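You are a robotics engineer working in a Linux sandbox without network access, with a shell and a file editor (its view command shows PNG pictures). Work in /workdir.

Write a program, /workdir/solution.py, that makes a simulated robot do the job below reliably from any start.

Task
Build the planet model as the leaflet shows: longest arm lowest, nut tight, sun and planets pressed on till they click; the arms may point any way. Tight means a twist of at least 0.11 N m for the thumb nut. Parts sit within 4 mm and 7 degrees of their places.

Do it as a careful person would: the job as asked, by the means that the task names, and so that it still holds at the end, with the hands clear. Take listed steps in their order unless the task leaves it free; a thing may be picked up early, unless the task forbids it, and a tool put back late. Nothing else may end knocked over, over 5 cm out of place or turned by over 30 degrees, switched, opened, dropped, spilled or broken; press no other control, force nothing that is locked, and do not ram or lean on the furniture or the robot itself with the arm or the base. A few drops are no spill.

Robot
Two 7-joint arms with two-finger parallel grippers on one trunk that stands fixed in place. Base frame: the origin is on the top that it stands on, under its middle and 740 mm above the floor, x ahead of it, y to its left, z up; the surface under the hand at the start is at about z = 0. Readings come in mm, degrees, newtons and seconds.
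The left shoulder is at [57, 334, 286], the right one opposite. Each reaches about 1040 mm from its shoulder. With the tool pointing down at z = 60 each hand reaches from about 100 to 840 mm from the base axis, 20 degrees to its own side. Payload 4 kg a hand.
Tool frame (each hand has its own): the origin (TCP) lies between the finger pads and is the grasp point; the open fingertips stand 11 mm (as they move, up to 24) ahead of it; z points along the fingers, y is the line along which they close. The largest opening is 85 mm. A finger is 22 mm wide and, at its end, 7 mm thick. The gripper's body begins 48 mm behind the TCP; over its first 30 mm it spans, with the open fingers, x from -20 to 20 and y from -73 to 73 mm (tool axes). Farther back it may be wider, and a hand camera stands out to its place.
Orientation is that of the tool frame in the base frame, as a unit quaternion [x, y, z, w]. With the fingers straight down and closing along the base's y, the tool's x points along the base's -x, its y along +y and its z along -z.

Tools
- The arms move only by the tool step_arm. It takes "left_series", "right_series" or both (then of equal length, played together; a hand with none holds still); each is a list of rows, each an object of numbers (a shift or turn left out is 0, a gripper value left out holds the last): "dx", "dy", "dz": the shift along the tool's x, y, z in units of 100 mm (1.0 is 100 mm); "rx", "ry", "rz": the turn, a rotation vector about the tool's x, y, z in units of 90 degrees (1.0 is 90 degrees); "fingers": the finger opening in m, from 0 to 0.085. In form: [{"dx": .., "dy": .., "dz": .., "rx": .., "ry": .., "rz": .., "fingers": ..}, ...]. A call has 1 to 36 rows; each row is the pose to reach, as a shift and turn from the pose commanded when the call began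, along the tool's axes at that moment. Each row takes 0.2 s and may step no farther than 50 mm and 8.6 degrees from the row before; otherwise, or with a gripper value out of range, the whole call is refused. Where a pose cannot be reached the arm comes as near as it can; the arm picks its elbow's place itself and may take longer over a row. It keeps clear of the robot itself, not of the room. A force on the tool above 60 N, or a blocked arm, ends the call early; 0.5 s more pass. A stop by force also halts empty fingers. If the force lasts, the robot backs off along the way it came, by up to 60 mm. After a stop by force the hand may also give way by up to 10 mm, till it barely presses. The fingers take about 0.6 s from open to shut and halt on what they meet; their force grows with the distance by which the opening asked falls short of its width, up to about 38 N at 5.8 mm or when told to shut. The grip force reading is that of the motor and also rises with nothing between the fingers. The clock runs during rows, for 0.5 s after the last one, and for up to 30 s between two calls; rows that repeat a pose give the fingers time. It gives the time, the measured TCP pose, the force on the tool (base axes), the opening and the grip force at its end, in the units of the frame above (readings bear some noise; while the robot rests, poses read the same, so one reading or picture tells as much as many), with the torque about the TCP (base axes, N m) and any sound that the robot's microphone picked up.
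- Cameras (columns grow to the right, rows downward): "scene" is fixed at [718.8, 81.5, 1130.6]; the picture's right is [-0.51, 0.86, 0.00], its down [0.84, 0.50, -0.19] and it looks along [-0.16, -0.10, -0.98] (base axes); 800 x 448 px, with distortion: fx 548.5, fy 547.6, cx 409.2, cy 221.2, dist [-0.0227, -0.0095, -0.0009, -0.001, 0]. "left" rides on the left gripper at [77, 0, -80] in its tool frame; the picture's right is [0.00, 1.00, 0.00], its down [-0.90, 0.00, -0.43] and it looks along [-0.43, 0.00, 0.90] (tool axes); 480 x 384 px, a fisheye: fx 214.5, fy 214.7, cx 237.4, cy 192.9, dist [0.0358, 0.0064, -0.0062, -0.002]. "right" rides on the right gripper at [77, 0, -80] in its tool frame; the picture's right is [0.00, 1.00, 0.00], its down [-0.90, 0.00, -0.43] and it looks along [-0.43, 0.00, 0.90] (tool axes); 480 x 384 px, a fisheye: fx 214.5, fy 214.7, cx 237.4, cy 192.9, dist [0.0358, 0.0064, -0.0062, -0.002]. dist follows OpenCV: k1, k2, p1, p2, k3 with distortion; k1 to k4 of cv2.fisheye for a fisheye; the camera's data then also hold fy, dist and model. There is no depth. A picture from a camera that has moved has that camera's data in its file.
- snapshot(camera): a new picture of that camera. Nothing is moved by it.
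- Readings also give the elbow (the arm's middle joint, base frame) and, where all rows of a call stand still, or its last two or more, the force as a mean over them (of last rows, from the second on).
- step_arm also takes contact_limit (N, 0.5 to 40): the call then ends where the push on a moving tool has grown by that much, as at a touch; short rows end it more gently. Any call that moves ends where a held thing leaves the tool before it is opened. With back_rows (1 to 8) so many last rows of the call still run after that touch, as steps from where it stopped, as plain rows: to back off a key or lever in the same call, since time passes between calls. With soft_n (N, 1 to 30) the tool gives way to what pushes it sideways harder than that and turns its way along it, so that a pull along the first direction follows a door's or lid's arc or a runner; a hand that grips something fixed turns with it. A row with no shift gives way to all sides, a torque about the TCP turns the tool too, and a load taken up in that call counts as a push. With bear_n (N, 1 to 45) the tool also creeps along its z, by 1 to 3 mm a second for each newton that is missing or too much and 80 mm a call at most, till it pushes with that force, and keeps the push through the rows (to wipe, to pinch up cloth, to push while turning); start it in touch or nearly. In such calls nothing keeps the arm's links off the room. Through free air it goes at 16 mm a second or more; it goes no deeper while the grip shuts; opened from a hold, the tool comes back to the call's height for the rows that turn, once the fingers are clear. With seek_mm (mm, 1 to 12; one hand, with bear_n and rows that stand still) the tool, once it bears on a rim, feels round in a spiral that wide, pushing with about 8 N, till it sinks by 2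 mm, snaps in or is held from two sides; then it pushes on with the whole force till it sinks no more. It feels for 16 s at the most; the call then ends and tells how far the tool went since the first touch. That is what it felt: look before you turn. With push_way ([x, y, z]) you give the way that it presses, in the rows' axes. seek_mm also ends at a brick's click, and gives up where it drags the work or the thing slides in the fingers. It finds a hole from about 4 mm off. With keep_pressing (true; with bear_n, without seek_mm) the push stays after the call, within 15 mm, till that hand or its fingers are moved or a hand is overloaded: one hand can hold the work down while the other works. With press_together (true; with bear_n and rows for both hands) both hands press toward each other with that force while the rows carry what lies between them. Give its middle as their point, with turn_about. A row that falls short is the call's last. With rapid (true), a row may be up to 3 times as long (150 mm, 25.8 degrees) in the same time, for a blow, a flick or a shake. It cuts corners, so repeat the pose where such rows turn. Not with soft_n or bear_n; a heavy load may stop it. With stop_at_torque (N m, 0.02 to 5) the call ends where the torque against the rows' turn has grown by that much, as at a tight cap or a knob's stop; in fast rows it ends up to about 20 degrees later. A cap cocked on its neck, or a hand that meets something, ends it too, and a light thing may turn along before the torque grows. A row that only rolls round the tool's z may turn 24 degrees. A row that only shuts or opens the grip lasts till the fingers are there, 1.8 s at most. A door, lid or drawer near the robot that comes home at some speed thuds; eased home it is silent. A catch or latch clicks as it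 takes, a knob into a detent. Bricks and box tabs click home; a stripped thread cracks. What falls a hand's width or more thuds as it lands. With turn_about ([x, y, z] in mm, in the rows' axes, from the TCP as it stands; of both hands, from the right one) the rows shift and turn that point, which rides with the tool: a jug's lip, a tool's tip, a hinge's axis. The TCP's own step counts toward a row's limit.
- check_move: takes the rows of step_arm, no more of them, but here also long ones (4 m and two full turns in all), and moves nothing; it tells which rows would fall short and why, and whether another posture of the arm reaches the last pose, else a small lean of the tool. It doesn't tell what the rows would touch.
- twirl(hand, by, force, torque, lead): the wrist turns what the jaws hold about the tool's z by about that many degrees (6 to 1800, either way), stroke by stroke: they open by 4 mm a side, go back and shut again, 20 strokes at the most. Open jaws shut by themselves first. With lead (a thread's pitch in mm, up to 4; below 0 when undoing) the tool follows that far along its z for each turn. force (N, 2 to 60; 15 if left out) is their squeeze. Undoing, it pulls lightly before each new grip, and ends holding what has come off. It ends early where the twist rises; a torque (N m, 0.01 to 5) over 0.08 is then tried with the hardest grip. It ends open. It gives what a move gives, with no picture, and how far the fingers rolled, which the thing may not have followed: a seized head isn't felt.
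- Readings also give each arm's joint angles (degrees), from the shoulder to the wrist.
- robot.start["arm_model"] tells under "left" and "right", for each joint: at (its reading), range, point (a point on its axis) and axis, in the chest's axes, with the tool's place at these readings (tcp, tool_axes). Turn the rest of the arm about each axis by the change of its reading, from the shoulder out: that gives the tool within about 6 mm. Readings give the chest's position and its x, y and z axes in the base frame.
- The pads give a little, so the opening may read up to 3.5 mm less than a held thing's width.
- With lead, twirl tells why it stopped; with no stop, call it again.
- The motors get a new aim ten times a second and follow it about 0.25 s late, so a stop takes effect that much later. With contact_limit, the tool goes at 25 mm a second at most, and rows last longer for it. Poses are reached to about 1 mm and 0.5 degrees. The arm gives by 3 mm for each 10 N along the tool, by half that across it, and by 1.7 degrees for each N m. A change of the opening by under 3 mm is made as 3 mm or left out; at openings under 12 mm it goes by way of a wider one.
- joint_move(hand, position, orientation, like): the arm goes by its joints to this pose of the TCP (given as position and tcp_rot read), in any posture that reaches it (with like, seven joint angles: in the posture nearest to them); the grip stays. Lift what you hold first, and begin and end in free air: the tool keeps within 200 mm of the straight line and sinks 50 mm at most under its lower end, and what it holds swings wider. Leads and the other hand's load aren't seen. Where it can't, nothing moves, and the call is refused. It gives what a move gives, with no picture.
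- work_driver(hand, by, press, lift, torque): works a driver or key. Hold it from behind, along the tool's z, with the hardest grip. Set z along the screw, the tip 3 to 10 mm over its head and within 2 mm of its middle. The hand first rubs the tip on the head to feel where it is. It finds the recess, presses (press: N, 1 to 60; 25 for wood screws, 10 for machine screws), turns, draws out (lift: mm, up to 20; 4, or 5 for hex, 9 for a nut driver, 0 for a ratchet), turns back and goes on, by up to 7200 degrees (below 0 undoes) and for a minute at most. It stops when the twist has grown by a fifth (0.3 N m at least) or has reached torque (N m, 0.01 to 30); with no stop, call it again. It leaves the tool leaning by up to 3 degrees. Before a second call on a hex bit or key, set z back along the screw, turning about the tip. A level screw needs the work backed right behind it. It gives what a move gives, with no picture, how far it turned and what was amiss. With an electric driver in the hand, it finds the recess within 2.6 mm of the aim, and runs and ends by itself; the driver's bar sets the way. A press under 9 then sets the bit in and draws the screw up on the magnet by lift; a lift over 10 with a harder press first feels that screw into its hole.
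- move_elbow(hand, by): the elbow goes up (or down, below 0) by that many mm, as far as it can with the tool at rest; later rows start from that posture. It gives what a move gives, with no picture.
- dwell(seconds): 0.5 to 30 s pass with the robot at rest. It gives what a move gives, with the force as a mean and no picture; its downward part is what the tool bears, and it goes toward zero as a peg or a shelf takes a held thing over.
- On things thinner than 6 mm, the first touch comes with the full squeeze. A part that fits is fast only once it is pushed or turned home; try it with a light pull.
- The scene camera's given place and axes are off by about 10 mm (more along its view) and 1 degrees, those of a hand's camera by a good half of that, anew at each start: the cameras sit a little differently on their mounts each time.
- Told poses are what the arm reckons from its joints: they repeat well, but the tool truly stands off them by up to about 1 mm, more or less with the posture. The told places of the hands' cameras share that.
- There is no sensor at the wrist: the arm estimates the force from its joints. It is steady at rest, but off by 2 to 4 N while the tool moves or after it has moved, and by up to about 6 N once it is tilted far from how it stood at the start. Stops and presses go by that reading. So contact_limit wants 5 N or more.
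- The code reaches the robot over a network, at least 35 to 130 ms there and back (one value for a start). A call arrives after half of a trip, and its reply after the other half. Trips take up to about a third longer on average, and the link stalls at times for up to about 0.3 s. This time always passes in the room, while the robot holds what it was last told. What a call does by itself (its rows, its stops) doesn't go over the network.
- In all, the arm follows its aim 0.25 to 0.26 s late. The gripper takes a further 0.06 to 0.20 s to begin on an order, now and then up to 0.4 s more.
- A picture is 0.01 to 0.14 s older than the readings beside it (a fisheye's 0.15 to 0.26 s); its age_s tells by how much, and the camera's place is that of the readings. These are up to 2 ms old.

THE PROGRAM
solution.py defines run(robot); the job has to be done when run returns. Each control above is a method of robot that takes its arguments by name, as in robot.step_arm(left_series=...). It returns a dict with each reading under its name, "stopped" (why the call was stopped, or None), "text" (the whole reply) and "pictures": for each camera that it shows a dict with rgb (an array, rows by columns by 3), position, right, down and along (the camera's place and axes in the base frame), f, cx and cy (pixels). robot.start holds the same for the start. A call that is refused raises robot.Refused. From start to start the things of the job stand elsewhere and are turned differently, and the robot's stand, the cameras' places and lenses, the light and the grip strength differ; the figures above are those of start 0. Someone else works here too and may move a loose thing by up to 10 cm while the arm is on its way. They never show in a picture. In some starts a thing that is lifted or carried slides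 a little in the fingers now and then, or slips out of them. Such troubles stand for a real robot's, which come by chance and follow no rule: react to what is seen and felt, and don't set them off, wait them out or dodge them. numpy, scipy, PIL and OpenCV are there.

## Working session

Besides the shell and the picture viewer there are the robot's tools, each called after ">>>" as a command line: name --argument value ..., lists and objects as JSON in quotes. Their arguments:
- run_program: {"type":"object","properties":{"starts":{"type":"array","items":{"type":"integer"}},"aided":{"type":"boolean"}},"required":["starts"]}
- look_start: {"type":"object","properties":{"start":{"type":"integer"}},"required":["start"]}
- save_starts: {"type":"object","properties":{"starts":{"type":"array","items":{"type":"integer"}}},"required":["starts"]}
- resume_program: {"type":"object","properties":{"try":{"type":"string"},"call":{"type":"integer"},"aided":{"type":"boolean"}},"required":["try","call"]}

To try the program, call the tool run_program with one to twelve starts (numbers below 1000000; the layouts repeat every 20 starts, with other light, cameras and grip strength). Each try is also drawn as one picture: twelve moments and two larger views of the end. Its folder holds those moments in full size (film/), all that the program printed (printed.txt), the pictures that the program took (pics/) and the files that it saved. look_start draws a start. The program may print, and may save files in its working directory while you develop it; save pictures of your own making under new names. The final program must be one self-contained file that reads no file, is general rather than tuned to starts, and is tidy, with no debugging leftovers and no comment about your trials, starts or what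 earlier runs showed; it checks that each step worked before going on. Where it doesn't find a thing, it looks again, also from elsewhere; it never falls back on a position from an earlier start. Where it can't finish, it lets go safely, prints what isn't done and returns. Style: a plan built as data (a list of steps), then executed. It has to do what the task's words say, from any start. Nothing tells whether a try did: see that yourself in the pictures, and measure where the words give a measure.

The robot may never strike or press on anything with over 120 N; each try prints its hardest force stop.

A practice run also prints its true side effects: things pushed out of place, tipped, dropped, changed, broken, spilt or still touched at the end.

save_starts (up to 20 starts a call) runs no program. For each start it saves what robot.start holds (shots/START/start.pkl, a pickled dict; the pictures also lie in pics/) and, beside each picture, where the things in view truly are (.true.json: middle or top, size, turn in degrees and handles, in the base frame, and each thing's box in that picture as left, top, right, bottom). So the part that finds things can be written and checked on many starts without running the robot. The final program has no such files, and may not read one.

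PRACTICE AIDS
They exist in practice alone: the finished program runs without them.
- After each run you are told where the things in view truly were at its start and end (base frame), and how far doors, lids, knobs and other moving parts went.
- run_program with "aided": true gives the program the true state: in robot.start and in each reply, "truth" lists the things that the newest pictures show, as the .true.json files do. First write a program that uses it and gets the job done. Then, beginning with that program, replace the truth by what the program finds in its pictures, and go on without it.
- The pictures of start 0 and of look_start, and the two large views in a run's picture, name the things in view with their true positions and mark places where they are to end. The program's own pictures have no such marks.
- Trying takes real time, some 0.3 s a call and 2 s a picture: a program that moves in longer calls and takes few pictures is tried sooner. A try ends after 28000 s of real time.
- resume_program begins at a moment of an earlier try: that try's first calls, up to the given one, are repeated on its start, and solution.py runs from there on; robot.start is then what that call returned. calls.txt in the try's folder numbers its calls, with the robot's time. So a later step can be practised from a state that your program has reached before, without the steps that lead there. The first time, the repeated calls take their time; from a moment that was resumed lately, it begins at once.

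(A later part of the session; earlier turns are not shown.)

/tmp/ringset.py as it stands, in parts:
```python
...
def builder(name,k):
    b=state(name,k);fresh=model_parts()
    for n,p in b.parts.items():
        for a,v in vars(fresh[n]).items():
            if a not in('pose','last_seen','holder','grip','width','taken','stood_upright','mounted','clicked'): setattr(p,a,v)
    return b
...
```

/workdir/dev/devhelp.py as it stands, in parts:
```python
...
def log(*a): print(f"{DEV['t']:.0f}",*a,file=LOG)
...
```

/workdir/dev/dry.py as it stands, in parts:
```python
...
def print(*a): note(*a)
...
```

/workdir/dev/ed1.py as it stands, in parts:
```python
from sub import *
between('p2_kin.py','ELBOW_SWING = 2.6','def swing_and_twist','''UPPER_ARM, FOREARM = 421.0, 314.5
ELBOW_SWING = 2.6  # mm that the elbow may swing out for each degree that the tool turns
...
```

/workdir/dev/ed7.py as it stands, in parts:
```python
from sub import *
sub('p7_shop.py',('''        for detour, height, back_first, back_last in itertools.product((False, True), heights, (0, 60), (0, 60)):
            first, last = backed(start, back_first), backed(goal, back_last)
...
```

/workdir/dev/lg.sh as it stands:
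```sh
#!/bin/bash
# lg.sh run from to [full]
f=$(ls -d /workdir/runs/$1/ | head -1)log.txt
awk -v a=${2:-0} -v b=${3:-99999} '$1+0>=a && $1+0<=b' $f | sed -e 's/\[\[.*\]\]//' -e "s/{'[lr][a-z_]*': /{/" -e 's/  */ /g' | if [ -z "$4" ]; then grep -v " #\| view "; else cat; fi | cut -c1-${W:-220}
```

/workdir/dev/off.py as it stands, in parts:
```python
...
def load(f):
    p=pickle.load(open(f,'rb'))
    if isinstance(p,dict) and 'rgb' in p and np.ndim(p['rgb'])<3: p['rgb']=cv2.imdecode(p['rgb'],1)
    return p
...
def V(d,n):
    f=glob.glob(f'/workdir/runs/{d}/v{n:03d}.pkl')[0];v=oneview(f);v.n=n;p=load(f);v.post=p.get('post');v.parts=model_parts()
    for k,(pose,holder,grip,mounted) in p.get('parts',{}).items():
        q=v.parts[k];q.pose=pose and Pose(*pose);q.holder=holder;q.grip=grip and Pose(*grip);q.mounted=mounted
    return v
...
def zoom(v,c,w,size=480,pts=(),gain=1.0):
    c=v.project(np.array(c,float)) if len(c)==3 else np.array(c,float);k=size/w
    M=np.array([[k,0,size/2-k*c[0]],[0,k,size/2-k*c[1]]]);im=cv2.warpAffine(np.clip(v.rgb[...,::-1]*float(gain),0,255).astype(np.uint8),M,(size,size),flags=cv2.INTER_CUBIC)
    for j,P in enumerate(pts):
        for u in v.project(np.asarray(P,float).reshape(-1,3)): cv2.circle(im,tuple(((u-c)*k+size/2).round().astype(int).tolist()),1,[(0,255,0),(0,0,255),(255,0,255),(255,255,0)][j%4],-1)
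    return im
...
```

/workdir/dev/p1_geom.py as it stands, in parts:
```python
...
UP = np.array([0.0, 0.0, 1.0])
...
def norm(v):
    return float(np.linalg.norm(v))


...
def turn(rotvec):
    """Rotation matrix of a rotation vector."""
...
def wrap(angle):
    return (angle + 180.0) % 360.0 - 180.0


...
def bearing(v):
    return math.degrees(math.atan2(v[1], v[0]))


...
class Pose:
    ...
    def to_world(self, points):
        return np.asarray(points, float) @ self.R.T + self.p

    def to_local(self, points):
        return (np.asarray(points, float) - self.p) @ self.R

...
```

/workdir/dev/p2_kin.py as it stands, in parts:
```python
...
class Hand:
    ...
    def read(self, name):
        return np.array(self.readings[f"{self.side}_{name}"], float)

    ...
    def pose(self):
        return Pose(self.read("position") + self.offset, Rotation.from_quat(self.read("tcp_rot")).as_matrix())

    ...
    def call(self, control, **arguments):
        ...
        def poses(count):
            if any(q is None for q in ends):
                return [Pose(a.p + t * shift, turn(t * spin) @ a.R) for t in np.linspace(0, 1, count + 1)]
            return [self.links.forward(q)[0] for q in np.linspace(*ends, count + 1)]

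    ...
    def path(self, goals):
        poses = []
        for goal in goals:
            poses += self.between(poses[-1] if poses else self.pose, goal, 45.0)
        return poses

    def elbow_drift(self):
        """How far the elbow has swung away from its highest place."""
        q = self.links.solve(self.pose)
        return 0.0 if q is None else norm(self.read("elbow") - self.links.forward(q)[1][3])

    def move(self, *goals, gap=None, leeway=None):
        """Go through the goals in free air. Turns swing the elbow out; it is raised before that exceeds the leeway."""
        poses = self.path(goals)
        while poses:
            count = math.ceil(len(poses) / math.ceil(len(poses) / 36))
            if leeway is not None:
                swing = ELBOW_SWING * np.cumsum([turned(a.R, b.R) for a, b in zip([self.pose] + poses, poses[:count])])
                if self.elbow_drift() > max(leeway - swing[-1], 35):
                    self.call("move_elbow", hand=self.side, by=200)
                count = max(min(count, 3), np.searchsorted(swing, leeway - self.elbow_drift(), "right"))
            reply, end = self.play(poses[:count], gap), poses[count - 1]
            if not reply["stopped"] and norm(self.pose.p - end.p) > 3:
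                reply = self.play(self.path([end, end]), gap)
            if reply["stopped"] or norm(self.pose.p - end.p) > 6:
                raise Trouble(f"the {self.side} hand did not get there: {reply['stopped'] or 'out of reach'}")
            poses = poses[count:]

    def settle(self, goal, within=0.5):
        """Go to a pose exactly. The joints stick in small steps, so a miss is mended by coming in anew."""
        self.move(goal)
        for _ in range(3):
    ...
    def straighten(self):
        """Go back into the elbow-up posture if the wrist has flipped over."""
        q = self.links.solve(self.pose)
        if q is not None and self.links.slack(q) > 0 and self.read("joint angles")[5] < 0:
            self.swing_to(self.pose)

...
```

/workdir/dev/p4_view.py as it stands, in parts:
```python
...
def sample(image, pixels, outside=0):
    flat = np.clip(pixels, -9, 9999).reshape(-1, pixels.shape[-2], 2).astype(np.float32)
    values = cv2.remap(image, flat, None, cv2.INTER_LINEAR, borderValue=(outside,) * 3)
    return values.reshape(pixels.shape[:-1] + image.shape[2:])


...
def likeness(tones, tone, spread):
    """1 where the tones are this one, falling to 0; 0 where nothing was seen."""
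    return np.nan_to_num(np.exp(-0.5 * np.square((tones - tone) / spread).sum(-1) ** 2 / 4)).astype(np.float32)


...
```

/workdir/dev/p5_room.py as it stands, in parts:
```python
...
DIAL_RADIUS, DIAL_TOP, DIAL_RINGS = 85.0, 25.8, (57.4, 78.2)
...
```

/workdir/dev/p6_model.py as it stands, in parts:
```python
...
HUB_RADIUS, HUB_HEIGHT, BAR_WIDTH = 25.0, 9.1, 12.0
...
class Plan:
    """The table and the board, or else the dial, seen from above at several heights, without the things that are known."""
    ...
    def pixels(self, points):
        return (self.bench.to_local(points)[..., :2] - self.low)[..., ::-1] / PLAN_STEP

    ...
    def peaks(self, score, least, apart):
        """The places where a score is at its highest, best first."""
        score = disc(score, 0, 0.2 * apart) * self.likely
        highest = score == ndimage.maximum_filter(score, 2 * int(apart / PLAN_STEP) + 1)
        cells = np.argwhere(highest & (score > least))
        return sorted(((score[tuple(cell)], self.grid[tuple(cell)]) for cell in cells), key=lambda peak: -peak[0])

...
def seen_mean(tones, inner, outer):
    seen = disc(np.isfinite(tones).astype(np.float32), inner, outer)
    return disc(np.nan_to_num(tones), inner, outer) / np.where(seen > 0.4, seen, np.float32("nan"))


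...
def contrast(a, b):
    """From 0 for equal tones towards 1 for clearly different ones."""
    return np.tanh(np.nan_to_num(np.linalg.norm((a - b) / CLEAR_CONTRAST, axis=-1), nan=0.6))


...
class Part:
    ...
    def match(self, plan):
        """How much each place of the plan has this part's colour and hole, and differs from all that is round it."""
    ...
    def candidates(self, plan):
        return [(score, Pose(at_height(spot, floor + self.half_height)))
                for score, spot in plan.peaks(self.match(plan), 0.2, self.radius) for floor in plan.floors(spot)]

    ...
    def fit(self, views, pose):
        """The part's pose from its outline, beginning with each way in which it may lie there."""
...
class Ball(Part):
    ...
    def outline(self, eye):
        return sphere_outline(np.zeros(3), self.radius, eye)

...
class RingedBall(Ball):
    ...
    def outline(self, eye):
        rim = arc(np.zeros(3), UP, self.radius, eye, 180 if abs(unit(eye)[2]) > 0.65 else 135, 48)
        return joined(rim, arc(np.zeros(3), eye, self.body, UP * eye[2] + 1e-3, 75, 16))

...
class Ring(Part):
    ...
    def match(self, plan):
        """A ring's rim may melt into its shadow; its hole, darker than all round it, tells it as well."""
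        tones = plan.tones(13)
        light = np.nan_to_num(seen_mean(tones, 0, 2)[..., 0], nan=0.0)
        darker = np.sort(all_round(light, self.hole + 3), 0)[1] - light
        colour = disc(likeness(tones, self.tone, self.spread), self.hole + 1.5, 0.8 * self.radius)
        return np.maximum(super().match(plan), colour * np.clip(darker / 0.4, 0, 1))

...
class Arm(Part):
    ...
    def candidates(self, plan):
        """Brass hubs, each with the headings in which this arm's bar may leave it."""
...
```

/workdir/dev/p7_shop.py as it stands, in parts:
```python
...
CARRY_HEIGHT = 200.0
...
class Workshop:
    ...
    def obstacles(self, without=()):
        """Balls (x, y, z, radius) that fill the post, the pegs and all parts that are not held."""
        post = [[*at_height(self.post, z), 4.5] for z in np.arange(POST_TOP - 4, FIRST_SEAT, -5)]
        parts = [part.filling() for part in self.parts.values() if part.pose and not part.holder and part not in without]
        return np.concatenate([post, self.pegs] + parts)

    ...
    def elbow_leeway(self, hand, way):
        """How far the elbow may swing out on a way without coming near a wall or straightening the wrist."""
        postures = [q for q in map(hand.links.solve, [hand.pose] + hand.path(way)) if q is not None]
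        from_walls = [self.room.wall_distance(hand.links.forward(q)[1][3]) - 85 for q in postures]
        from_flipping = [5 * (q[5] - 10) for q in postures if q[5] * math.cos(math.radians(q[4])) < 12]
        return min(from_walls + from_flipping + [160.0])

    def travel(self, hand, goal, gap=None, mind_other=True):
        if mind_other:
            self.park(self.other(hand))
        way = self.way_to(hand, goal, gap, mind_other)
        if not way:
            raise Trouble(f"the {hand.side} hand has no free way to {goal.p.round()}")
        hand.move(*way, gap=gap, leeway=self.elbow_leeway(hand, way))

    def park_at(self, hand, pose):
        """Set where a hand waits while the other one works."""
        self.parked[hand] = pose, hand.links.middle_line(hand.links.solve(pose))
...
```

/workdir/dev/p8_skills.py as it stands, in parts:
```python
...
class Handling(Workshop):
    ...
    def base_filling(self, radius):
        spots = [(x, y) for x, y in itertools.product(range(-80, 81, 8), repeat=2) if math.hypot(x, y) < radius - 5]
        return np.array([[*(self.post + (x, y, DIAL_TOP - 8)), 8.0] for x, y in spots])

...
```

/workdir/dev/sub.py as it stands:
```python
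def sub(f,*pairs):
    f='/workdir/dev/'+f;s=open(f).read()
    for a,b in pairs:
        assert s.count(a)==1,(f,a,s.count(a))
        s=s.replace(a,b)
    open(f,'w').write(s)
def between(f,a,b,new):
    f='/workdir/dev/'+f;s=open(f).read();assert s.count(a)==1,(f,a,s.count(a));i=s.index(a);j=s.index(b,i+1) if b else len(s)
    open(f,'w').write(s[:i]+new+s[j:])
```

```bash
cd /workdir/dev; cat > ed13.py <<'E'
from sub import *
sub('p2_kin.py',
('''            poses = poses[count:]

''','''            poses = poses[count:]
        if leeway is not None and self.elbow_drift() > leeway + 60:
            self.call("move_elbow", hand=self.side, by=200)

'''))
sub('p7_shop.py',
('''        hand.move(*way, gap=gap, leeway=self.elbow_leeway(hand, way))
''','''        hand.move(*way, gap=gap, leeway=self.elbow_leeway(hand, way))
        if mind_other and goal.p[2] > CARRY_HEIGHT + 80:
            hand.straighten()
'''))
E
python3 ed13.py; cat ../runs/035_start138/printed.txt; ./lg.sh 035_start138 195 240 f | cut -c1-200 | head -50
```

```text
212   the left hand has no free way to [500.  21. 178.]
221   the left hand has no free way to [500.  22. 177.]
584   the fingers shut to 0 mm instead of holding Mercury arm
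2491 end 1725 calls 225 views
195 #121 l move_ {'by': 200} p=[ 281.5 -246.7 129.64] F=[-0.4 -0.9 -0.1] gap=27.6 ['left hand out of reach, approached as far as the arm can: row 1'] [ 76 51 15 61 -10 69 -76] dr37 wall200
196 #122 l step_ {3} p=[ 291.6 -272.1 128.74] F=[-1. -0.6 0. ] gap=27.6 [] [ 79 55 20 54 -12 72 -97] dr48 wall176
197 #123 l move_ {'by': 200} p=[ 291.8 -271.9 128.94] F=[-1.1 -0.7 0.4] gap=27.6 ['left hand out of reach, approached as far as the arm can: row 1'] [ 79 55 20 54 -12 72 -97] dr48 wall177
198 #124 l step_ {3} p=[ 299.2 -296.4 128.14] F=[-0.1 0.1 0.8] gap=27.6 [] [ 81 60 26 45 -15 77 -119] dr55 wall147
199 #125 l move_ {'by': 200} p=[ 299.6 -296.2 129.04] F=[-0.8 -0.7 0.6] gap=27.6 ['left hand out of reach, approached as far as the arm can: row 1'] [ 78 58 15 45 -5 76 -124] dr31 wall154
200 #126 l step_ {3} p=[ 304.2 -317.1 131.04] F=[-1.1 -0.5 -0.3] gap=27.6 [] [ 80 62 20 38 -7 79 -146] dr38 wall131
201 #127 l move_ {'by': 200} p=[ 304.7 -316.6 130.54] F=[-0.4 0. -0.6] gap=27.6 ['left hand out of reach, approached as far as the arm can: row 1'] [ 80 62 20 38 -7 79 -146] dr37 wall130
203 #128 l step_ {3} p=[ 308.4 -329.3 101.44] F=[-1.5 -0.2 -0.1] gap=27.6 [] [ 81 66 23 36 -8 77 -161] dr42 wall107
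204 #129 l move_ {'by': 200} p=[ 308.6 -329.2 101.74] F=[-0.6 -1. 0.3] gap=27.6 ['left hand out of reach, approached as far as the arm can: row 1'] [ 78 65 11 36 4 77 -165] dr19 wall112
205 #130 l step_ {1} p=[ 308.2 -329.9 74.64] F=[-1.3 -0.6 -0.8] gap=27.6 [] [ 78 67 11 38 3 74 -166] dr20 wall102
206 view 30
207 #133 l step_ {1} p=[ 313.6 -329.2 52.44] F=[ 0.3 -0.2 -0.6] gap=27.6 [] [ 78 68 11 39 3 71 -166] dr21 wall96
209 #134 l step_ {6, 'contact': 7} p=[ 318.6 -328.8 30.64] F=[-2.2 -1.2 1. ] gap=27.6 [] [ 77 70 9 39 5 70 -166] dr18 wall103
210 #135 l step_ {1} p=[ 318.6 -328.9 31.34] F=[-2.1 -1.1 1.1] gap=27.6 [] [ 77 70 9 39 5 70 -166] dr17 wall103
210 #136 l step_ {1} p=[ 318.6 -328.9 31.34] F=[-2.3 -1.3 0.8] gap=12.0 [] [ 77 70 9 39 5 70 -166] dr18 wall103
211 #137 l step_ {1} p=[ 318.1 -327.4 74.44] F=[-0.3 0.2 -2.1] gap=12.0 [] [ 77 67 9 37 5 74 -165] dr16 wall101
211 = pick Neptune arm -> None <[47.6 -0.2 21.5] tilt179@179 x@-180>12.0 (1.6s)
212 view 31
212 = fit_in_hand Neptune arm v31 -> 0.80 <[46.8 -0. 21.5] tilt178@161 x@180> (0.0s)
212 = best_goal Neptune arm -> <[479.5 -20.1 32.6] tilt0@0 x@64> (0.0s)
212 > thread_on Neptune arm
212 PRINT the left hand has no free way to [500. 21. 178.]
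218 #141 l step_ {4} p=[ 292.6 -331.8 188.14] F=[-0.1 -0.8 -1.3] gap=12.0 [] [ 78 63 10 25 4 90 -165] dr13 wall127
220 = is_on Neptune arm -> False (0.0s)
221 view 32
221 = fit_in_hand Neptune arm v32 -> 0.80 <[47.3 -0.3 21.4] tilt178@134 x@180> (0.0s)
221 = best_goal Neptune arm -> <[479.5 -20.1 32.6] tilt0@0 x@64> (0.0s)
221 > thread_on Neptune arm
221 PRINT the left hand has no free way to [500. 22. 177.]
225 > set_down Neptune arm
225 = choose_grasp Neptune arm -> [10.64 right <[ 365.1 -184.3 33. ] tilt180@124 x@79> 12.00] (0.1s)
```

```bash
cd /workdir/dev; ./lg.sh 035_start138 555 640 f | grep -v "move_\|view" | cut -c1-190 | head -40; echo; ./lg.sh 035_start129 490 560 f | grep -v "move_\|view" | cut -c1-190 | head -40
```

```text
560 #391 l step_ {14} p=[453.8 395.7 386.24] F=[ 0. -1.4 1.6] gap=58.3 [] [15 12 32 80 -7 90 5] dr39 wall294
561 #392 l step_ {5} p=[337.6 489.8 439.44] F=[ 0.4 -1.4 -0.1] gap=58.3 [] [ 8 0 38 82 0 97 1] dr3 wall270
564 #393 r step_ {12} p=[ 629. -208.2 95.12] F=[ 1.1 -0.7 0.2] gap=85.2 [] [10 48 -3 73 3 59 8] dr10 wall251
566 #396 r step_ {3} p=[ 587.9 -116.6 94.92] F=[ 0.4 -1.2 0.1] gap=85.2 [] [20 47 -3 76 3 57 -2] dr9 wall243
568 search Mercury arm scores 0.43 0.39 0.38 q 0.82 0.83 0.84 <[ 652.7 -144.4 12.7] tilt13@-4 x@-92>
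568 = locate Mercury arm -> [v75 v76] <[ 652.7 -144.4 12.7] tilt13@-4 x@-92> (1.2s)
568 = choose_grasp Mercury arm -> [24.41 right <[ 654.2 -144.5 29.7] tilt174@176 x@-92> 50.00] (0.2s)
570 #399 r step_ {7} p=[ 623.3 -126.9 86.42] F=[1.2 0.4 0.7] gap=66.5 [] [ 23 53 9 65 -9 65 -42] dr24 wall273
572 #400 r step_ {7} p=[ 652.6 -139.9 76.82] F=[ 1.3 -0.4 1. ] gap=66.5 [] [ 24 59 19 54 -19 75 -85] dr48 wall301
573 #401 r step_ {2} p=[ 659.7 -144.3 74.82] F=[ 0.6 -0.1 0.8] gap=66.5 [] [ 24 61 22 51 -22 77 -98] dr52 wall308
575 #404 r step_ {1} p=[ 656.9 -144.5 52.12] F=[ 1. -0.8 0.3] gap=66.5 [] [ 24 62 22 53 -22 74 -97] dr54 wall312
577 #405 r step_ {6, 'contact': 7} p=[ 654.1 -144.6 29.72] F=[ 1.3 -0.5 -0.1] gap=66.5 [] [ 24 63 22 55 -22 71 -97] dr55 wall315
578 #406 r step_ {1} p=[ 654.2 -144.8 29.72] F=[ 1.2 -0.5 -0.1] gap=66.5 [] [ 24 63 22 55 -22 71 -97] dr55 wall315
580 #407 r step_ {1} p=[ 656.6 -143.2 40.62] F=[-1.6 -0.3 14.7] gap=0.0 [] [ 25 63 22 54 -22 72 -98] dr54 wall314
582 #408 r step_ {1} p=[ 655.4 -143.2 40.12] F=[ 1.3 0.3 -0.1] gap=66.0 [] [ 25 63 22 54 -22 72 -98] dr55 wall314
583 #409 r step_ {1} p=[ 657.6 -146.6 63.32] F=[ 0.7 -1.3 -0.6] gap=66.0 [] [ 24 62 22 52 -22 76 -98] dr53 wall310
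584 #410 r step_ {2} p=[ 659.6 -144.8 74.82] F=[ 1.3 -0.4 -0.6] gap=66.0 [] [ 24 61 22 51 -21 78 -98] dr51 wall309
584 PRINT the fingers shut to 0 mm instead of holding Mercury arm
588 #413 r step_ {3} p=[ 659.3 -145.4 184.82] F=[ 0.5 -1.1 -0.4] gap=66.0 [] [ 23 56 23 41 -20 92 -100] dr42 wall289
588 = is_on Mercury arm -> False (0.0s)
588 > pick Mercury arm
588 > locate Mercury arm
588 = choose_grasp Mercury arm -> [23.23 right <[ 654.2 -144.5 29.8] tilt174@173 x@-123> 50.00] (0.1s)
590 #414 r step_ {5} p=[637.5 -76.9 95.52] F=[ 0.3 -0.6 1.5] gap=84.7 [] [ 36 56 29 60 -25 70 -132] dr74 wall290
592 #417 r step_ {3} p=[ 720.3 -130.8 95.42] F=[-0.6 0.1 -0.5] gap=85.2 [] [ 24 66 28 36 -26 82 -131] dr49 wall324
593 search Mercury arm scores 0.46 0.31 0.30 q 0.82 <[ 667.9 -145. 9.7] tilt8@-20 x@20>
593 = locate Mercury arm -> [v78 v79] <[ 667.9 -145. 9.7] tilt8@-20 x@20> (0.6s)
593 = choose_grasp Mercury arm -> [20.95 right <[ 670.2 -145.8 26.6] tilt172@160 x@20> 50.00] (0.1s)
597 #421 r step_ {6} p=[ 706.6 -135.6 86.82] F=[ 1.5 -0.3 -0.1] gap=66.0 [] [ 19 65 10 38 -10 80 -90] dr18 wall318
599 #422 r step_ {7} p=[ 690.5 -142.9 77.92] F=[ 1. -1.1 -0.6] gap=66.0 [] [ 15 64 0 40 -3 80 -39] dr1 wall318
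601 #423 r step_ {6} p=[ 676.3 -147.9 70.02] F=[-0.1 0.3 0.3] gap=66.0 [] [11 65 -9 43 3 80 3] dr19 wall318
603 #426 r step_ {1} p=[ 673.7 -146.9 48.82] F=[ 1. -0.1 0.7] gap=66.0 [] [11 66 -9 44 3 77 3] dr20 wall322
605 #427 r step_ {6, 'contact': 7} p=[ 669.8 -146.4 26.32] F=[ 0.9 0.2 -0.1] gap=66.0 [] [12 67 -9 47 3 74 3] dr20 wall324
606 #428 r step_ {1} p=[ 669.8 -146.4 26.32] F=[ 0.9 0. -0.1] gap=66.0 [] [12 67 -9 47 3 74 3] dr20 wall324
608 #429 r step_ {1} p=[ 669.8 -146.2 26.42] F=[ 0.1 -0.3 1.9] gap=49.9 [] [12 67 -9 47 3 74 3] dr20 wall324
608 #430 r step_ {1} p=[ 668.3 -146.6 69.72] F=[ 0.6 0. -3.7] gap=49.9 [] [12 64 -9 45 3 79 3] dr19 wall315
608 = pick Mercury arm -> None <[ 0.2 -0. 16.1] tilt179@-14 x@0>49.9 (0.9s)
609 = fit_in_hand Mercury arm v81 -> 0.81 <[ 0. 0.2 15.9] tilt177@-9 x@0> (0.0s)
609 = best_goal Mercury arm -> <[479.6 -20.7 96.2] tilt0@0 x@180> (0.1s)
609 > thread_on Mercury arm

492 keys {'stopped in row 18 (left hand)': 'the force on the tool changed by as much as was asked; the c'}
492 #344 l step_ {18, 'contact': 7} p=[444.6 43.9 96.9] F=[1.1 2.3 2.4] gap=11.9 ['stopped in row 18 (left hand): the force on the tool changed by as much as was asked; the commanded '] [ 31
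492 = thread_on Earth arm <[465.7 0.1 78. ] tilt0@0 x@116> -> None (0.3s)
494 #345 l step_ {4} p=[444.6 43.9 96.9] F=[1.3 2.7 2.1] gap=16.3 [] [ 31 36 -6 100 1 42 27] dr17 wall278
495 #346 l step_ {1} p=[444.6 43.9 96.9] F=[1.2 2.7 2. ] gap=22.4 [] [ 31 36 -6 100 1 42 27] dr17 wall278
496 #347 l step_ {1} p=[444.4 44.4 142.7] F=[ 0.7 0.4 -0.4] gap=22.4 [] [30 31 -7 97 1 49 27] dr16 wall295
496 > confirm Earth arm
497 = shows_at Earth arm [v67] <[466. 0.3 78. ] tilt0@0 x@116> -> True (0.0s)
497 = confirm Earth arm left -> None (0.0s)
497 PRINT done: put the Earth arm on the post
497 STEP 6 put the Venus arm on the post after call 349
497 = is_on Venus arm -> False (0.0s)
497 > pick Venus arm
497 > locate Venus arm
497 = choose_grasp Venus arm -> [23.40 left <[610.3 291. 30. ] tilt179@-49 x@-49> 50.00] (0.0s)
500 #350 l step_ {8} p=[540.2 294.2 97.3] F=[ 2. 3.2 -0.7] gap=85.3 [] [ 3 37 -1 96 1 47 44] dr4 wall272
503 #353 l step_ {3} p=[616.6 361.5 93.9] F=[1.5 0.4 1.6] gap=85.3 [] [-4 45 0 79 0 56 52] dr1 wall237
504 search Venus arm scores 0.82 q 0.76 <[609.9 290.8 13.4] tilt1@-151 x@-49>
504 = locate Venus arm -> [v68 v69] <[609.9 290.8 13.4] tilt1@-151 x@-49> (0.7s)
504 = choose_grasp Venus arm -> [17.32 left <[609.7 290.7 30.5] tilt179@29 x@-49> 50.00] (0.1s)
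506 #356 l step_ {2} p=[609.6 290.3 76.8] F=[ 1.4 2.3 -0.1] gap=66.0 [] [ 4 45 0 83 0 51 45] dr1 wall237
508 #359 l step_ {1} p=[609.4 289.6 52.6] F=[ 1.5 1. -0.8] gap=66.0 [] [ 4 48 0 84 0 48 45] dr1 wall248
510 #360 l step_ {6, 'contact': 7} p=[610. 290.1 30.5] F=[0.5 2.8 0.9] gap=66.0 [] [ 4 50 0 84 1 45 45] dr1 wall259
510 #361 l step_ {1} p=[610.3 289.7 31.7] F=[0.7 2.2 0.4] gap=66.0 [] [ 4 50 0 84 0 46 45] dr1 wall259
512 #362 l step_ {2} p=[609.5 291.8 29.9] F=[1.2 1.3 0.6] gap=66.0 [] [ 4 50 0 84 1 46 44] dr1 wall260
513 #363 l step_ {2} p=[609.3 290.5 29.9] F=[0.9 0.8 0.4] gap=66.0 [] [ 4 50 0 84 1 45 44] dr1 wall258
518 #364 l step_ {1} p=[607.6 288.3 30.8] F=[-3.7 -2.7 3.4] gap=54.7 [] [ 4 50 0 84 1 46 45] dr1 wall259
520 #365 l step_ {1} p=[607.6 288.2 30.9] F=[1.2 0.7 0.4] gap=66.0 [] [ 4 50 0 84 1 46 45] dr1 wall259
520 #366 l step_ {1} p=[610.8 293.6 74.5] F=[ 1.1 -0.1 0.3] gap=66.0 [] [ 4 46 0 83 1 51 45] dr2 wall239
522 #367 l step_ {2} p=[609.1 289.7 75.4] F=[0.3 0.3 0.4] gap=66.0 [] [ 4 46 0 83 1 51 44] dr1 wall238
522 PRINT the fingers shut to 55 mm instead of holding Venus arm
524 #369 l step_ {3} p=[609.6 288.7 185.9] F=[0.7 0.3 1.8] gap=66.0 [] [ 4 38 -1 75 1 66 44] dr2 wall269
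526 = is_on Venus arm -> False (0.0s)
526 > pick Venus arm
526 > locate Venus arm
526 = choose_grasp Venus arm -> [20.25 left <[609.8 290.7 30.4] tilt179@40 x@-80> 50.00] (0.1s)
528 #371 l step_ {5} p=[552.1 328.7 96.4] F=[3. 1.5 1. ] gap=84.7 [] [-5 39 -9 94 8 49 73] dr26 wall265
530 #374 l step_ {3} p=[650.6 347.5 95.7] F=[0.1 1.8 0.2] gap=84.7 [] [-6 50 -9 70 8 61 76] dr24 wall258
531 search Venus arm scores 0.77 q 0.79 <[609.4 290.8 13. ] tilt0@-37 x@-52>
531 = locate Venus arm -> [v71 v72] <[609.4 290.8 13. ] tilt0@-37 x@-52> (0.5s)
```

```bash
cd /workdir/runs; grep -h "slipped" 03*/printed.txt | sed 's/^[0-9]* *//' | sort | uniq -c; ls -d 03* | wc -l; for f in 03*/log.txt; do awk -v f=${f:0:12} '/PRINT.*arm slipped/{w=$3" "$4; s=1} s&&/= locate/{print f,w,$0; s=0}' $f | cut -c1-170; done
```

```text
      3 Earth arm slipped out of the fingers
      2 Earth slipped out of the fingers
      2 Jupiter arm slipped out of the fingers
      2 Mars arm slipped out of the fingers
      2 Mars slipped out of the fingers
      4 Mercury arm slipped out of the fingers
      1 Mercury slipped out of the fingers
      1 Neptune arm slipped out of the fingers
      2 Saturn slipped out of the fingers
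      1 Venus arm slipped out of the fingers
      3 sun slipped out of the fingers
44
032_start14/ Mercury arm 631   = locate  Mercury arm -> [v81 v82] <[ 472.7 -181.7   13.6] tilt1@-168 x@96>true[ 472.  -181.4   12.5] tilt0 yaw97.0 (1.1s)
032_start18/ Mercury arm 572   = locate  Mercury arm -> [v80 v81] <[ 656.9 -141.3   10.9] tilt10@-8 x@-100>true[ 659.  -140.8    9.5] tilt12 yaw19.0 (1.1s)
032_start8/l Neptune arm 218   = locate  Neptune arm -> [v37 v38] <[475.2 139.   15.6] tilt6@32 x@138>true[479.1 141.8  17.5] tilt6 yaw138.0 (0.9s)
032_start8/l Mars arm 417   = locate  Mars arm -> [v67 v68] <[ 610.  -290.5   13.4] tilt1@-123 x@177>true[ 610.4 -289.9   12.5] tilt0 yaw177.0 (0.7s)
032_start8/l Earth arm 514   = locate  Earth arm -> [v78 v79] <[378.9 115.9  12.6] tilt0@54 x@91>true[379.5 115.   12.5] tilt0 yaw91.0 (0.9s)
032_start8/l Mercury arm 666   = locate  Mercury arm -> [v95 v96] <[613.1 -56.9  13.6] tilt1@-73 x@88>true[612.7 -56.5  12.5] tilt0 yaw88.0 (0.7s)
032_start9/l Venus arm 556   = locate  Venus arm -> [v77 v78] <[552.4 102.1  20.9] tilt15@14 x@-44>true[555.4 102.2  18. ] tilt16 yaw-44.0 (1.0s)
033_start112 Jupiter arm 375   = locate  Jupiter arm -> [v61 v62] <[ 638.7 -210.3   12.8] tilt0@-134 x@-158>true[ 638.  -209.8   12. ] tilt0 yaw-158.0 (0.8s)
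033_start118 Mercury arm 644   = locate  Mercury arm -> [v92 v93] <[669.6 166.5   8.9] tilt11@-18 x@-125>true[670.8 166.    9.5] tilt11 yaw-124.0 (6.1s)
035_start120 Mars arm 416   = locate  Mars arm -> [v62 v63] <[ 611.4 -378.3   13.1] tilt1@-174 x@90> (1.1s)
035_start128 Jupiter arm 353   = locate  Jupiter arm -> [v59 v60] <[ 519.3 -145.    15.4] tilt5@126 x@-34> (1.4s)
035_start128 Earth arm 460   = locate  Earth arm -> [v76 v77] <[380.  116.   13.2] tilt0@52 x@90> (1.3s)
035_start128 Earth arm 497   = locate  Earth arm -> [v81 v82] <[379.6 120.   19.8] tilt6@93 x@92> (1.4s)
```

```bash
cd /workdir/dev; cat > /tmp/m3.py <<'E'
exec(open('/tmp/ringset.py').read().split("if __name__")[0])
d='035_start138'
ims=[]
P=np.array([655,-144.5,12.])
b=builder(d,7);p=b.parts['Mercury arm'];print(p.pose.p,bearing(p.pose.R[:,0]))
for n in (75,76,77,78,79,80):
    v=V(d,n);q=v.parts['Mercury arm'];ims.append(zoom(v,P,160,400,gain=1.4,pts=[q.pose.to_world(q.outline(q.pose.to_local(v.eye))[0])]))
cv2.imwrite('/tmp/m.png',np.vstack([np.hstack(ims[:3]),np.hstack(ims[3:])]))
E
OMP_NUM_THREADS=1 python3 /tmp/m3.py; grep "search Mercury arm" ../runs/035_start138/log.txt; grep "search Mercury arm" ../runs/032_start18/log.txt ../runs/033_start118/log.txt | cut -c1-200
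```

```text
[ 652.83897929 -144.10874257   12.20361217] 22.166354559552214
128    search Mercury arm scores 0.42 0.32 0.25 q 0.85 <[ 652.8 -144.1   12.2] tilt11@-4 x@22>
568    search Mercury arm scores 0.43 0.39 0.38 q 0.82 0.83 0.84 <[ 652.7 -144.4   12.7] tilt13@-4 x@-92>
593    search Mercury arm scores 0.46 0.31 0.30 q 0.82 <[ 667.9 -145.     9.7] tilt8@-20 x@20>
../runs/032_start18/log.txt:120    search Mercury arm scores 0.46 0.35 0.28 q 0.87 <[ 652.8 -143.9   11.8] tilt11@-3 x@22>
../runs/032_start18/log.txt:533    search Mercury arm scores 0.47 0.42 0.40 q 0.84 0.85 0.85 <[ 652.8 -143.5   12.1] tilt11@-7 x@-93>
../runs/032_start18/log.txt:564    search Mercury arm scores 0.48 0.46 0.39 q 0.88 0.88 <[ 657.5 -140.8   11.2] tilt12@-5 x@91>
../runs/032_start18/log.txt:572    search Mercury arm scores 0.42 0.38 0.36 q 0.79 0.78 0.79 <[ 656.9 -141.3   10.9] tilt10@-8 x@-100>
../runs/032_start18/log.txt:645    search Mercury arm scores  q None
../runs/032_start18/log.txt:692    search Mercury arm scores  q None
../runs/032_start18/log.txt:783    search Mercury arm scores  q None
../runs/032_start18/log.txt:800    search Mercury arm scores  q None
../runs/032_start18/log.txt:848    search Mercury arm scores  q None
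../runs/032_start18/log.txt:935    search Mercury arm scores  q None
../runs/032_start18/log.txt:952    search Mercury arm scores  q None
../runs/032_start18/log.txt:998    search Mercury arm scores  q None
../runs/032_start18/log.txt:1085    search Mercury arm scores  q None
../runs/032_start18/log.txt:1101    search Mercury arm scores  q None
../runs/032_start18/log.txt:1147    search Mercury arm scores  q None
../runs/032_start18/log.txt:1235    search Mercury arm scores  q None
../runs/033_start118/log.txt:126    search Mercury arm scores 0.44 0.34 0.23 q 0.83 <[ 652.8 -143.5   11.9] tilt11@-2 x@22>
../runs/033_start118/log.txt:512    search Mercury arm scores 0.43 0.43 0.39 q 0.83 0.83 0.83 <[ 652.6 -143.9   12.8] tilt12@-3 x@84>
../runs/033_start118/log.txt:544    search Mercury arm scores  q None
../runs/033_start118/log.txt:544    search Mercury arm scores  q None
../runs/033_start118/log.txt:623    search Mercury arm scores 0.34 0.13 0.10 q 0.70 <[669.1 166.4   8.1] tilt10@-0 x@-125>
../runs/033_start118/log.txt:644    search Mercury arm scores 0.43 0.10 0.09 q 0.73 <[669.6 166.5   8.9] tilt11@-18 x@-125>
```

View /tmp/m.png

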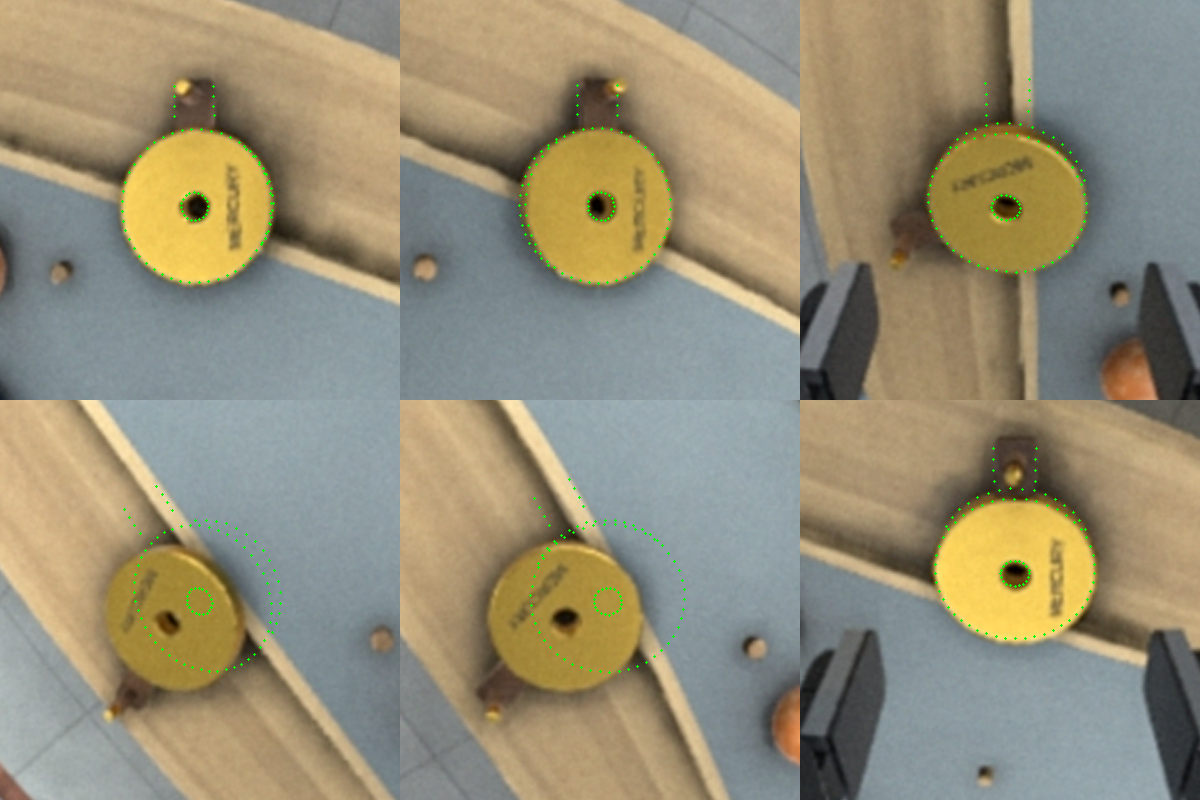

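```bash
cd /workdir/dev; cat > /tmp/m4.py <<'E'
exec(open('/tmp/ringset.py').read().split("if __name__")[0])
name=sys.argv[1];K={'Mercury':7,'Venus':6}[name];part=name+' arm'
def stretch(self,tones_at,hub,a,c):
    lines = np.array([[(x, y, 0) for x in np.linspace(a, c, 30)] for y in (-3, 3, -10, 10)])
    seen = tones_at(hub + np.array([lines @ turn(UP * angle).T for angle in range(360)]))
    edges = likeness(seen[:, :2], self.bar_tone, self.bar_spread) * contrast(seen[:, :2], seen[:, 2:]) ** 2
    return np.sqrt(edges.mean(-1).prod(1))
for d in sorted(glob.glob('/workdir/runs/03[235]_start*')):
    n=os.path.basename(d);L=open(d+'/log.txt').read()
    if not os.path.exists(d+f'/state{K}.pkl'): continue
    s=int(n.split('start')[1])%20
    T=[t for t in json.load(open(f'/workdir/shots/{s}/pics/000_scene.true.json'))['things'] if 'arm' in t['name'] and round(t['size'][0])=={7:67,6:85}[K]]
    for m in list(re.finditer(r'= locate  %s -> \[v(\d+) v(\d+)\] <\[(.*?)\]'%part,L))[:3 if s==18 else 1]:
        b=builder(n,K);p=b.parts[part];p.pose=None;views=[V(n,int(m[1])),V(n,int(m[2]))];mid=np.array(m[3].split(),float)
        plan=Plan(views,b.room,np.concatenate([b.obstacles(),b.base_filling(DIAL_RADIUS)]),mid,170)
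        tones=seen_mean(plan.tones(9),0,1);at=lambda P:sample(tones,plan.pixels(P),np.nan)
        score,spot=min(plan.peaks(p.match(plan),0.25,HUB_RADIUS),key=lambda e:norm(e[1]-mid))
        bar=stretch(p,at,spot,29,p.reach+4);ext=stretch(p,at,spot,p.reach+10,p.reach+22)
        pk=sorted(np.flatnonzero((bar==ndimage.maximum_filter1d(bar,31,mode='wrap'))&(bar>0.15)),key=lambda a:-bar[a])[:3]
        print(n,'true',T and T[0]['yaw'],*['| %d: %.2f ext %.2f'%(wrap(a),bar[a],ext[a]) for a in pk])
E
OMP_NUM_THREADS=1 python3 /tmp/m4.py Mercury
```

```text
032_start0 true 75.0 | 95: 0.62 ext 0.31 | 76: 0.55 ext 0.01 | -95: 0.48 ext 0.35
032_start1 true 45.0 | 43: 0.94 ext 0.00
032_start13 true 59.0 | 61: 0.72 ext 0.05 | -61: 0.40 ext 0.02
032_start14 true 139.0 | 138: 0.95 ext 0.00 | 52: 0.62 ext 0.20 | -142: 0.54 ext 0.12
032_start18 true 22.0 | -90: 0.59 ext 0.46 | 27: 0.54 ext 0.00 | 91: 0.54 ext 0.34
032_start18 true 22.0 | -101: 0.57 ext 0.03 | 101: 0.53 ext 0.05 | 31: 0.49 ext 0.01
032_start2 true 0.0 | 4: 0.52 ext 0.00 | -49: 0.27 ext 0.05 | 49: 0.26 ext 0.02
032_start3 true -153.0 | -152: 0.93 ext 0.00 | 76: 0.45 ext 0.07 | -75: 0.35 ext 0.08
032_start8 true 92.0 | 89: 0.82 ext 0.00
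032_start9 true -135.0 | -134: 0.73 ext 0.37 | 44: 0.53 ext 0.37
033_start102 true 0.0 | 2: 0.57 ext 0.00 | 50: 0.32 ext 0.03 | -51: 0.29 ext 0.08
033_start104 true -114.0 | -118: 0.81 ext 0.00 | 94: 0.54 ext 0.33
033_start106 true -79.0 | 51: 0.62 ext 0.49 | -72: 0.60 ext 0.02 | -141: 0.56 ext 0.49
033_start107 true 60.0 | 63: 0.62 ext 0.00 | -138: 0.45 ext 0.34
033_start110 true 11.0 | 10: 0.51 ext 0.01 | 59: 0.48 ext 0.11 | -59: 0.47 ext 0.05
033_start112 true 170.0 | 169: 0.85 ext 0.00 | -94: 0.50 ext 0.29 | 89: 0.46 ext 0.40
033_start113 true 59.0 | 61: 0.76 ext 0.06 | -61: 0.46 ext 0.06
033_start115 true 14.0 | 20: 0.52 ext 0.01 | 41: 0.37 ext 0.01 | -51: 0.34 ext 0.05
033_start117 true -90.0 | -90: 0.93 ext 0.00 | 36: 0.26 ext 0.01 | -36: 0.20 ext 0.01
033_start118 true 22.0 | 91: 0.55 ext 0.32 | -90: 0.54 ext 0.56 | 27: 0.51 ext 0.01
033_start118 true 22.0 | -123: 0.76 ext 0.00 | 65: 0.18 ext 0.01 | 132: 0.18 ext 0.00
033_start119 true 83.0 | 80: 0.82 ext 0.00 | 47: 0.40 ext 0.04 | -46: 0.32 ext 0.02
035_start120 true 75.0 | 77: 0.73 ext 0.03 | -95: 0.55 ext 0.33
035_start121 true 45.0 | 42: 0.85 ext 0.00
035_start123 true -153.0 | -153: 0.93 ext 0.00 | 78: 0.46 ext 0.17 | -78: 0.36 ext 0.20
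035_start125 true -29.0 | -33: 0.47 ext 0.01 | 21: 0.44 ext 0.10 | -111: 0.43 ext 0.07
035_start128 true 92.0 | 90: 0.92 ext 0.00
035_start129 true -135.0 | -134: 0.79 ext 0.46 | 47: 0.56 ext 0.44 | -107: 0.23 ext 0.00
035_start131 true -155.0 | -153: 0.94 ext 0.00 | 90: 0.50 ext 0.32 | -89: 0.42 ext 0.21
035_start134 true 139.0 | 137: 0.93 ext 0.00 | 50: 0.49 ext 0.14 | -141: 0.27 ext 0.15
035_start136 true -78.0 | -75: 0.58 ext 0.00 | 0: 0.31 ext 0.03
035_start138 true 22.0 | -90: 0.55 ext 0.52 | 26: 0.52 ext 0.00 | 91: 0.51 ext 0.36
035_start138 true 22.0 | 14: 0.68 ext 0.01 | 122: 0.45 ext 0.00 | -119: 0.43 ext 0.00
```

```bash
cd /workdir/dev; cat > /tmp/m5.py <<'E'
exec(open('/tmp/m4.py').read().split("for d in sorted(glob.glob('/workdir/runs/03[235]")[0])
for d in sorted(glob.glob('/workdir/runs/03[235]_start*')):
    n=os.path.basename(d);L=open(d+'/log.txt').read()
    if not os.path.exists(d+f'/state{K}.pkl'): continue
    s=int(n.split('start')[1])%20
    T=[t for t in json.load(open(f'/workdir/shots/{s}/pics/000_scene.true.json'))['things'] if 'arm' in t['name'] and round(t['size'][0])=={7:67,6:85}[K]]
    for m in list(re.finditer(r'= locate  %s -> \[v(\d+) v(\d+)\] <\[(.*?)\]'%part,L))[:3 if s==18 else 1]:
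        b=builder(n,K);p=b.parts[part];p.pose=None;views=[V(n,int(m[1])),V(n,int(m[2]))];mid=np.array(m[3].split(),float)
        plan=Plan(views,b.room,np.concatenate([b.obstacles(),b.base_filling(DIAL_RADIUS)]),mid,170)
        out=[]
        for score,rough in [c for c in p.candidates(plan) if norm(c[1].p-mid)<20][:3]:
            pose,q=p.fit(plan.views,rough)
            P=pose.to_world(p.pin-UP*2+np.array([(x,y,0) for x in np.arange(-3,3.1,1) for y in np.arange(-3,3.1,1)]))
            cue=[];blue=[]
            for v in views:
                t=v.tones(P);cue.append(np.sort(likeness(t,p.tone,(0.7,0.12,0.25)))[-5:].mean());blue.append(np.nanmin(t[:,2]))
            out.append('| %4d: s%.2f q%.2f cue %s b%s'%(bearing(pose.R[:,0]),score,q,np.round(cue,1),np.round(blue,2)))
        print(n[9:],'true %4d'%T[0]['yaw'],*out)
E
OMP_NUM_THREADS=1 python3 /tmp/m5.py Mercury
```

```text
0 true   75 |   95: s0.47 q0.82 cue [0.2 0.1] b[-0.38 -0.33] |   74: s0.42 q0.82 cue [1. 1.] b[-0.67 -1.09] |  -88: s0.36 q0.82 cue [0.3 0.3] b[-0.36 -0.33]
1 true   45 |   45: s0.78 q0.81 cue [1.  0.9] b[-0.68 -0.78]
13 true   59 |   60: s0.61 q0.84 cue [1. 1.] b[-1.14 -0.8 ] |  -61: s0.34 q0.82 cue [0.3 0.3] b[-0.38 -0.33]
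14 true  139 |  138: s0.68 q0.81 cue [1. 1.] b[-0.93 -0.79] |   43: s0.44 q0.79 cue [0.2 0.3] b[-0.33 -0.33] | -143: s0.38 q0.79 cue [0.2 0.3] b[-0.31 -0.32]
18 true   22 |  -83: s0.47 q0.86 cue [0.2 0.3] b[-0.42 -0.33] |   21: s0.43 q0.85 cue [1. 1.] b[-0.94 -1.03] |   84: s0.43 q0.84 cue [0.2 0.2] b[-0.33 -0.32]
18 true   22 |  -99: s0.42 q0.78 cue [0.2 0.3] b[-0.37 -0.33] |  100: s0.39 q0.78 cue [0.3 0.3] b[-0.35 -0.33] |   28: s0.37 q0.79 cue [0.1 0.5] b[-0.41 -1.13]
2 true    0 |    0: s0.44 q0.83 cue [1. 1.] b[-0.86 -0.66] |  -49: s0.22 q0.79 cue [0.3 0.2] b[-0.37 -0.36] |   49: s0.22 q0.80 cue [0.3 0.2] b[-0.34 -0.34]
3 true -153 | -154: s0.65 q0.77 cue [1. 1.] b[-0.74 -0.74] |   76: s0.32 q0.76 cue [0.3 0.3] b[-0.32 -0.41] |  -71: s0.24 q0.76 cue [0.4 0.2] b[-0.35 -0.48]
8 true   92 |   91: s0.69 q0.81 cue [1. 1.] b[-0.79 -1.03]
9 true -135 | -133: s0.53 q0.80 cue [1. 1.] b[-1.14 -0.7 ] |   41: s0.39 q0.79 cue [0.3 0.2] b[-0.32 -0.34]
102 true    0 |    0: s0.49 q0.85 cue [1. 1.] b[-0.8  -0.75] |   50: s0.27 q0.82 cue [0.2 0.2] b[-0.34 -0.34] |  -49: s0.25 q0.81 cue [0.3 0.2] b[-0.42 -0.36]
104 true -114 | -113: s0.59 q0.86 cue [0.9 1. ] b[-1.13 -0.76] |   93: s0.39 q0.86 cue [0.3 0.3] b[-0.33 -0.42]
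106 true  -79 |   44: s0.45 q0.78 cue [0.2 0.3] b[-0.34 -0.32] |  -72: s0.44 q0.77 cue [0.8 0.8] b[-0.61 -0.58] | -137: s0.41 q0.76 cue [0.2 0.3] b[-0.39 -0.32]
107 true   60 |   59: s0.45 q0.83 cue [1. 1.] b[-0.67 -1.  ] | -136: s0.33 q0.82 cue [0.2 0.3] b[-0.33 -0.32]
110 true   11 |   11: s0.43 q0.84 cue [1. 1.] b[-1.24 -1.  ] |   57: s0.41 q0.82 cue [0.2 0.2] b[-0.43 -0.39] |  -57: s0.40 q0.81 cue [0.2 0.2] b[-0.45 -0.41]
112 true  170 |  169: s0.64 q0.78 cue [1. 1.] b[-0.69 -0.89] |  -94: s0.38 q0.76 cue [0.2 0.3] b[-0.35 -0.34] |   84: s0.35 q0.76 cue [0.1 0.3] b[-0.3  -0.33]
113 true   59 |   61: s0.65 q0.86 cue [1. 1.] b[-1.01 -0.94] |  -63: s0.39 q0.83 cue [0.3 0.3] b[-0.43 -0.34]
115 true   14 |   14: s0.43 q0.80 cue [1. 1.] b[-0.89 -0.8 ] |   37: s0.31 q0.78 cue [0.3 0.1] b[-0.31 -0.26] |  -52: s0.29 q0.78 cue [0.2 0.2] b[-0.37 -0.32]
117 true  -90 |  -89: s0.77 q0.81 cue [1. 1.] b[-0.73 -0.74] |   34: s0.21 q0.80 cue [0.3 0.2] b[-0.31 -0.38] |  -37: s0.16 q0.79 cue [0.3 0.2] b[-0.32 -0.32]
118 true   22 |   83: s0.43 q0.83 cue [0.2 0.2] b[-0.34 -0.31] |  -93: s0.43 q0.83 cue [0.3 0.3] b[-0.43 -0.36] |   21: s0.40 q0.83 cue [1. 1.] b[-0.74 -1.08]
118 true   22 | -124: s0.42 q0.72 cue [1. 1.] b[-0.8  -0.72] |   60: s0.10 q0.68 cue [0.3 0.3] b[-0.34 -0.33] |  127: s0.10 q0.68 cue [0.6 0.1] b[-1.53 -0.27]
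119 true   83 |   80: s0.69 q0.83 cue [1. 1.] b[-0.92 -0.92] |   50: s0.33 q0.82 cue [0.1 0.3] b[-0.34 -0.32] |  -48: s0.27 q0.81 cue [0.2 0.3] b[-0.35 -0.32]
120 true   75 |   75: s0.56 q0.89 cue [1. 1.] b[-0.74 -0.98] |  -89: s0.42 q0.86 cue [0.2 0.3] b[-0.33 -0.31]
121 true   45 |   44: s0.68 q0.83 cue [1. 1.] b[-0.85 -0.84]
123 true -153 | -153: s0.61 q0.80 cue [1. 1.] b[-0.73 -0.85] |   79: s0.30 q0.79 cue [0.3 0.3] b[-0.32 -0.37] |  -77: s0.24 q0.78 cue [0.3 0.3] b[-0.34 -0.42]
125 true  -29 |  -28: s0.40 q0.85 cue [1. 1.] b[-0.98 -0.71] |   20: s0.38 q0.83 cue [0.2 0.2] b[-0.33 -0.41] | -107: s0.37 q0.83 cue [0.2 0.3] b[-0.4  -0.37]
128 true   92 |   90: s0.77 q0.79 cue [1. 1.] b[-0.74 -0.75]
129 true -135 | -134: s0.55 q0.80 cue [1.  0.9] b[-1.24 -0.79] |   44: s0.39 q0.78 cue [0.4 0.2] b[-0.35 -0.4 ] | -106: s0.16 q0.77 cue [0.4 0.3] b[-0.34 -0.34]
131 true -155 | -155: s0.62 q0.78 cue [1. 1.] b[-0.71 -0.7 ] |   90: s0.33 q0.78 cue [0.3 0.3] b[-0.32 -0.36] |  -90: s0.28 q0.79 cue [0.3 0.2] b[-0.33 -0.35]
134 true  139 |  138: s0.66 q0.74 cue [1. 1.] b[-0.79 -0.74] |   43: s0.35 q0.75 cue [0.3 0.3] b[-0.33 -0.32] | -143: s0.19 q0.72 cue [0.3 0.3] b[-0.32 -0.32]
136 true  -78 |  -76: s0.48 q0.81 cue [1. 1.] b[-0.84 -0.86] |   -3: s0.26 q0.79 cue [0.3 0.2] b[-0.32 -0.31]
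138 true   22 |  -92: s0.43 q0.82 cue [0.2 0.3] b[-0.37 -0.37] |   22: s0.41 q0.84 cue [1. 1.] b[-0.72 -0.91] |   83: s0.40 q0.84 cue [0.2 0.2] b[-0.35 -0.29]
138 true   22 |   19: s0.47 q0.82 cue [0.9 1. ] b[-0.98 -0.76] |  124: s0.31 q0.80 cue [0.2 0.2] b[-0.32 -0.35] | -118: s0.30 q0.79 cue [0.3 0.2] b[-0.32 -0.34]
```

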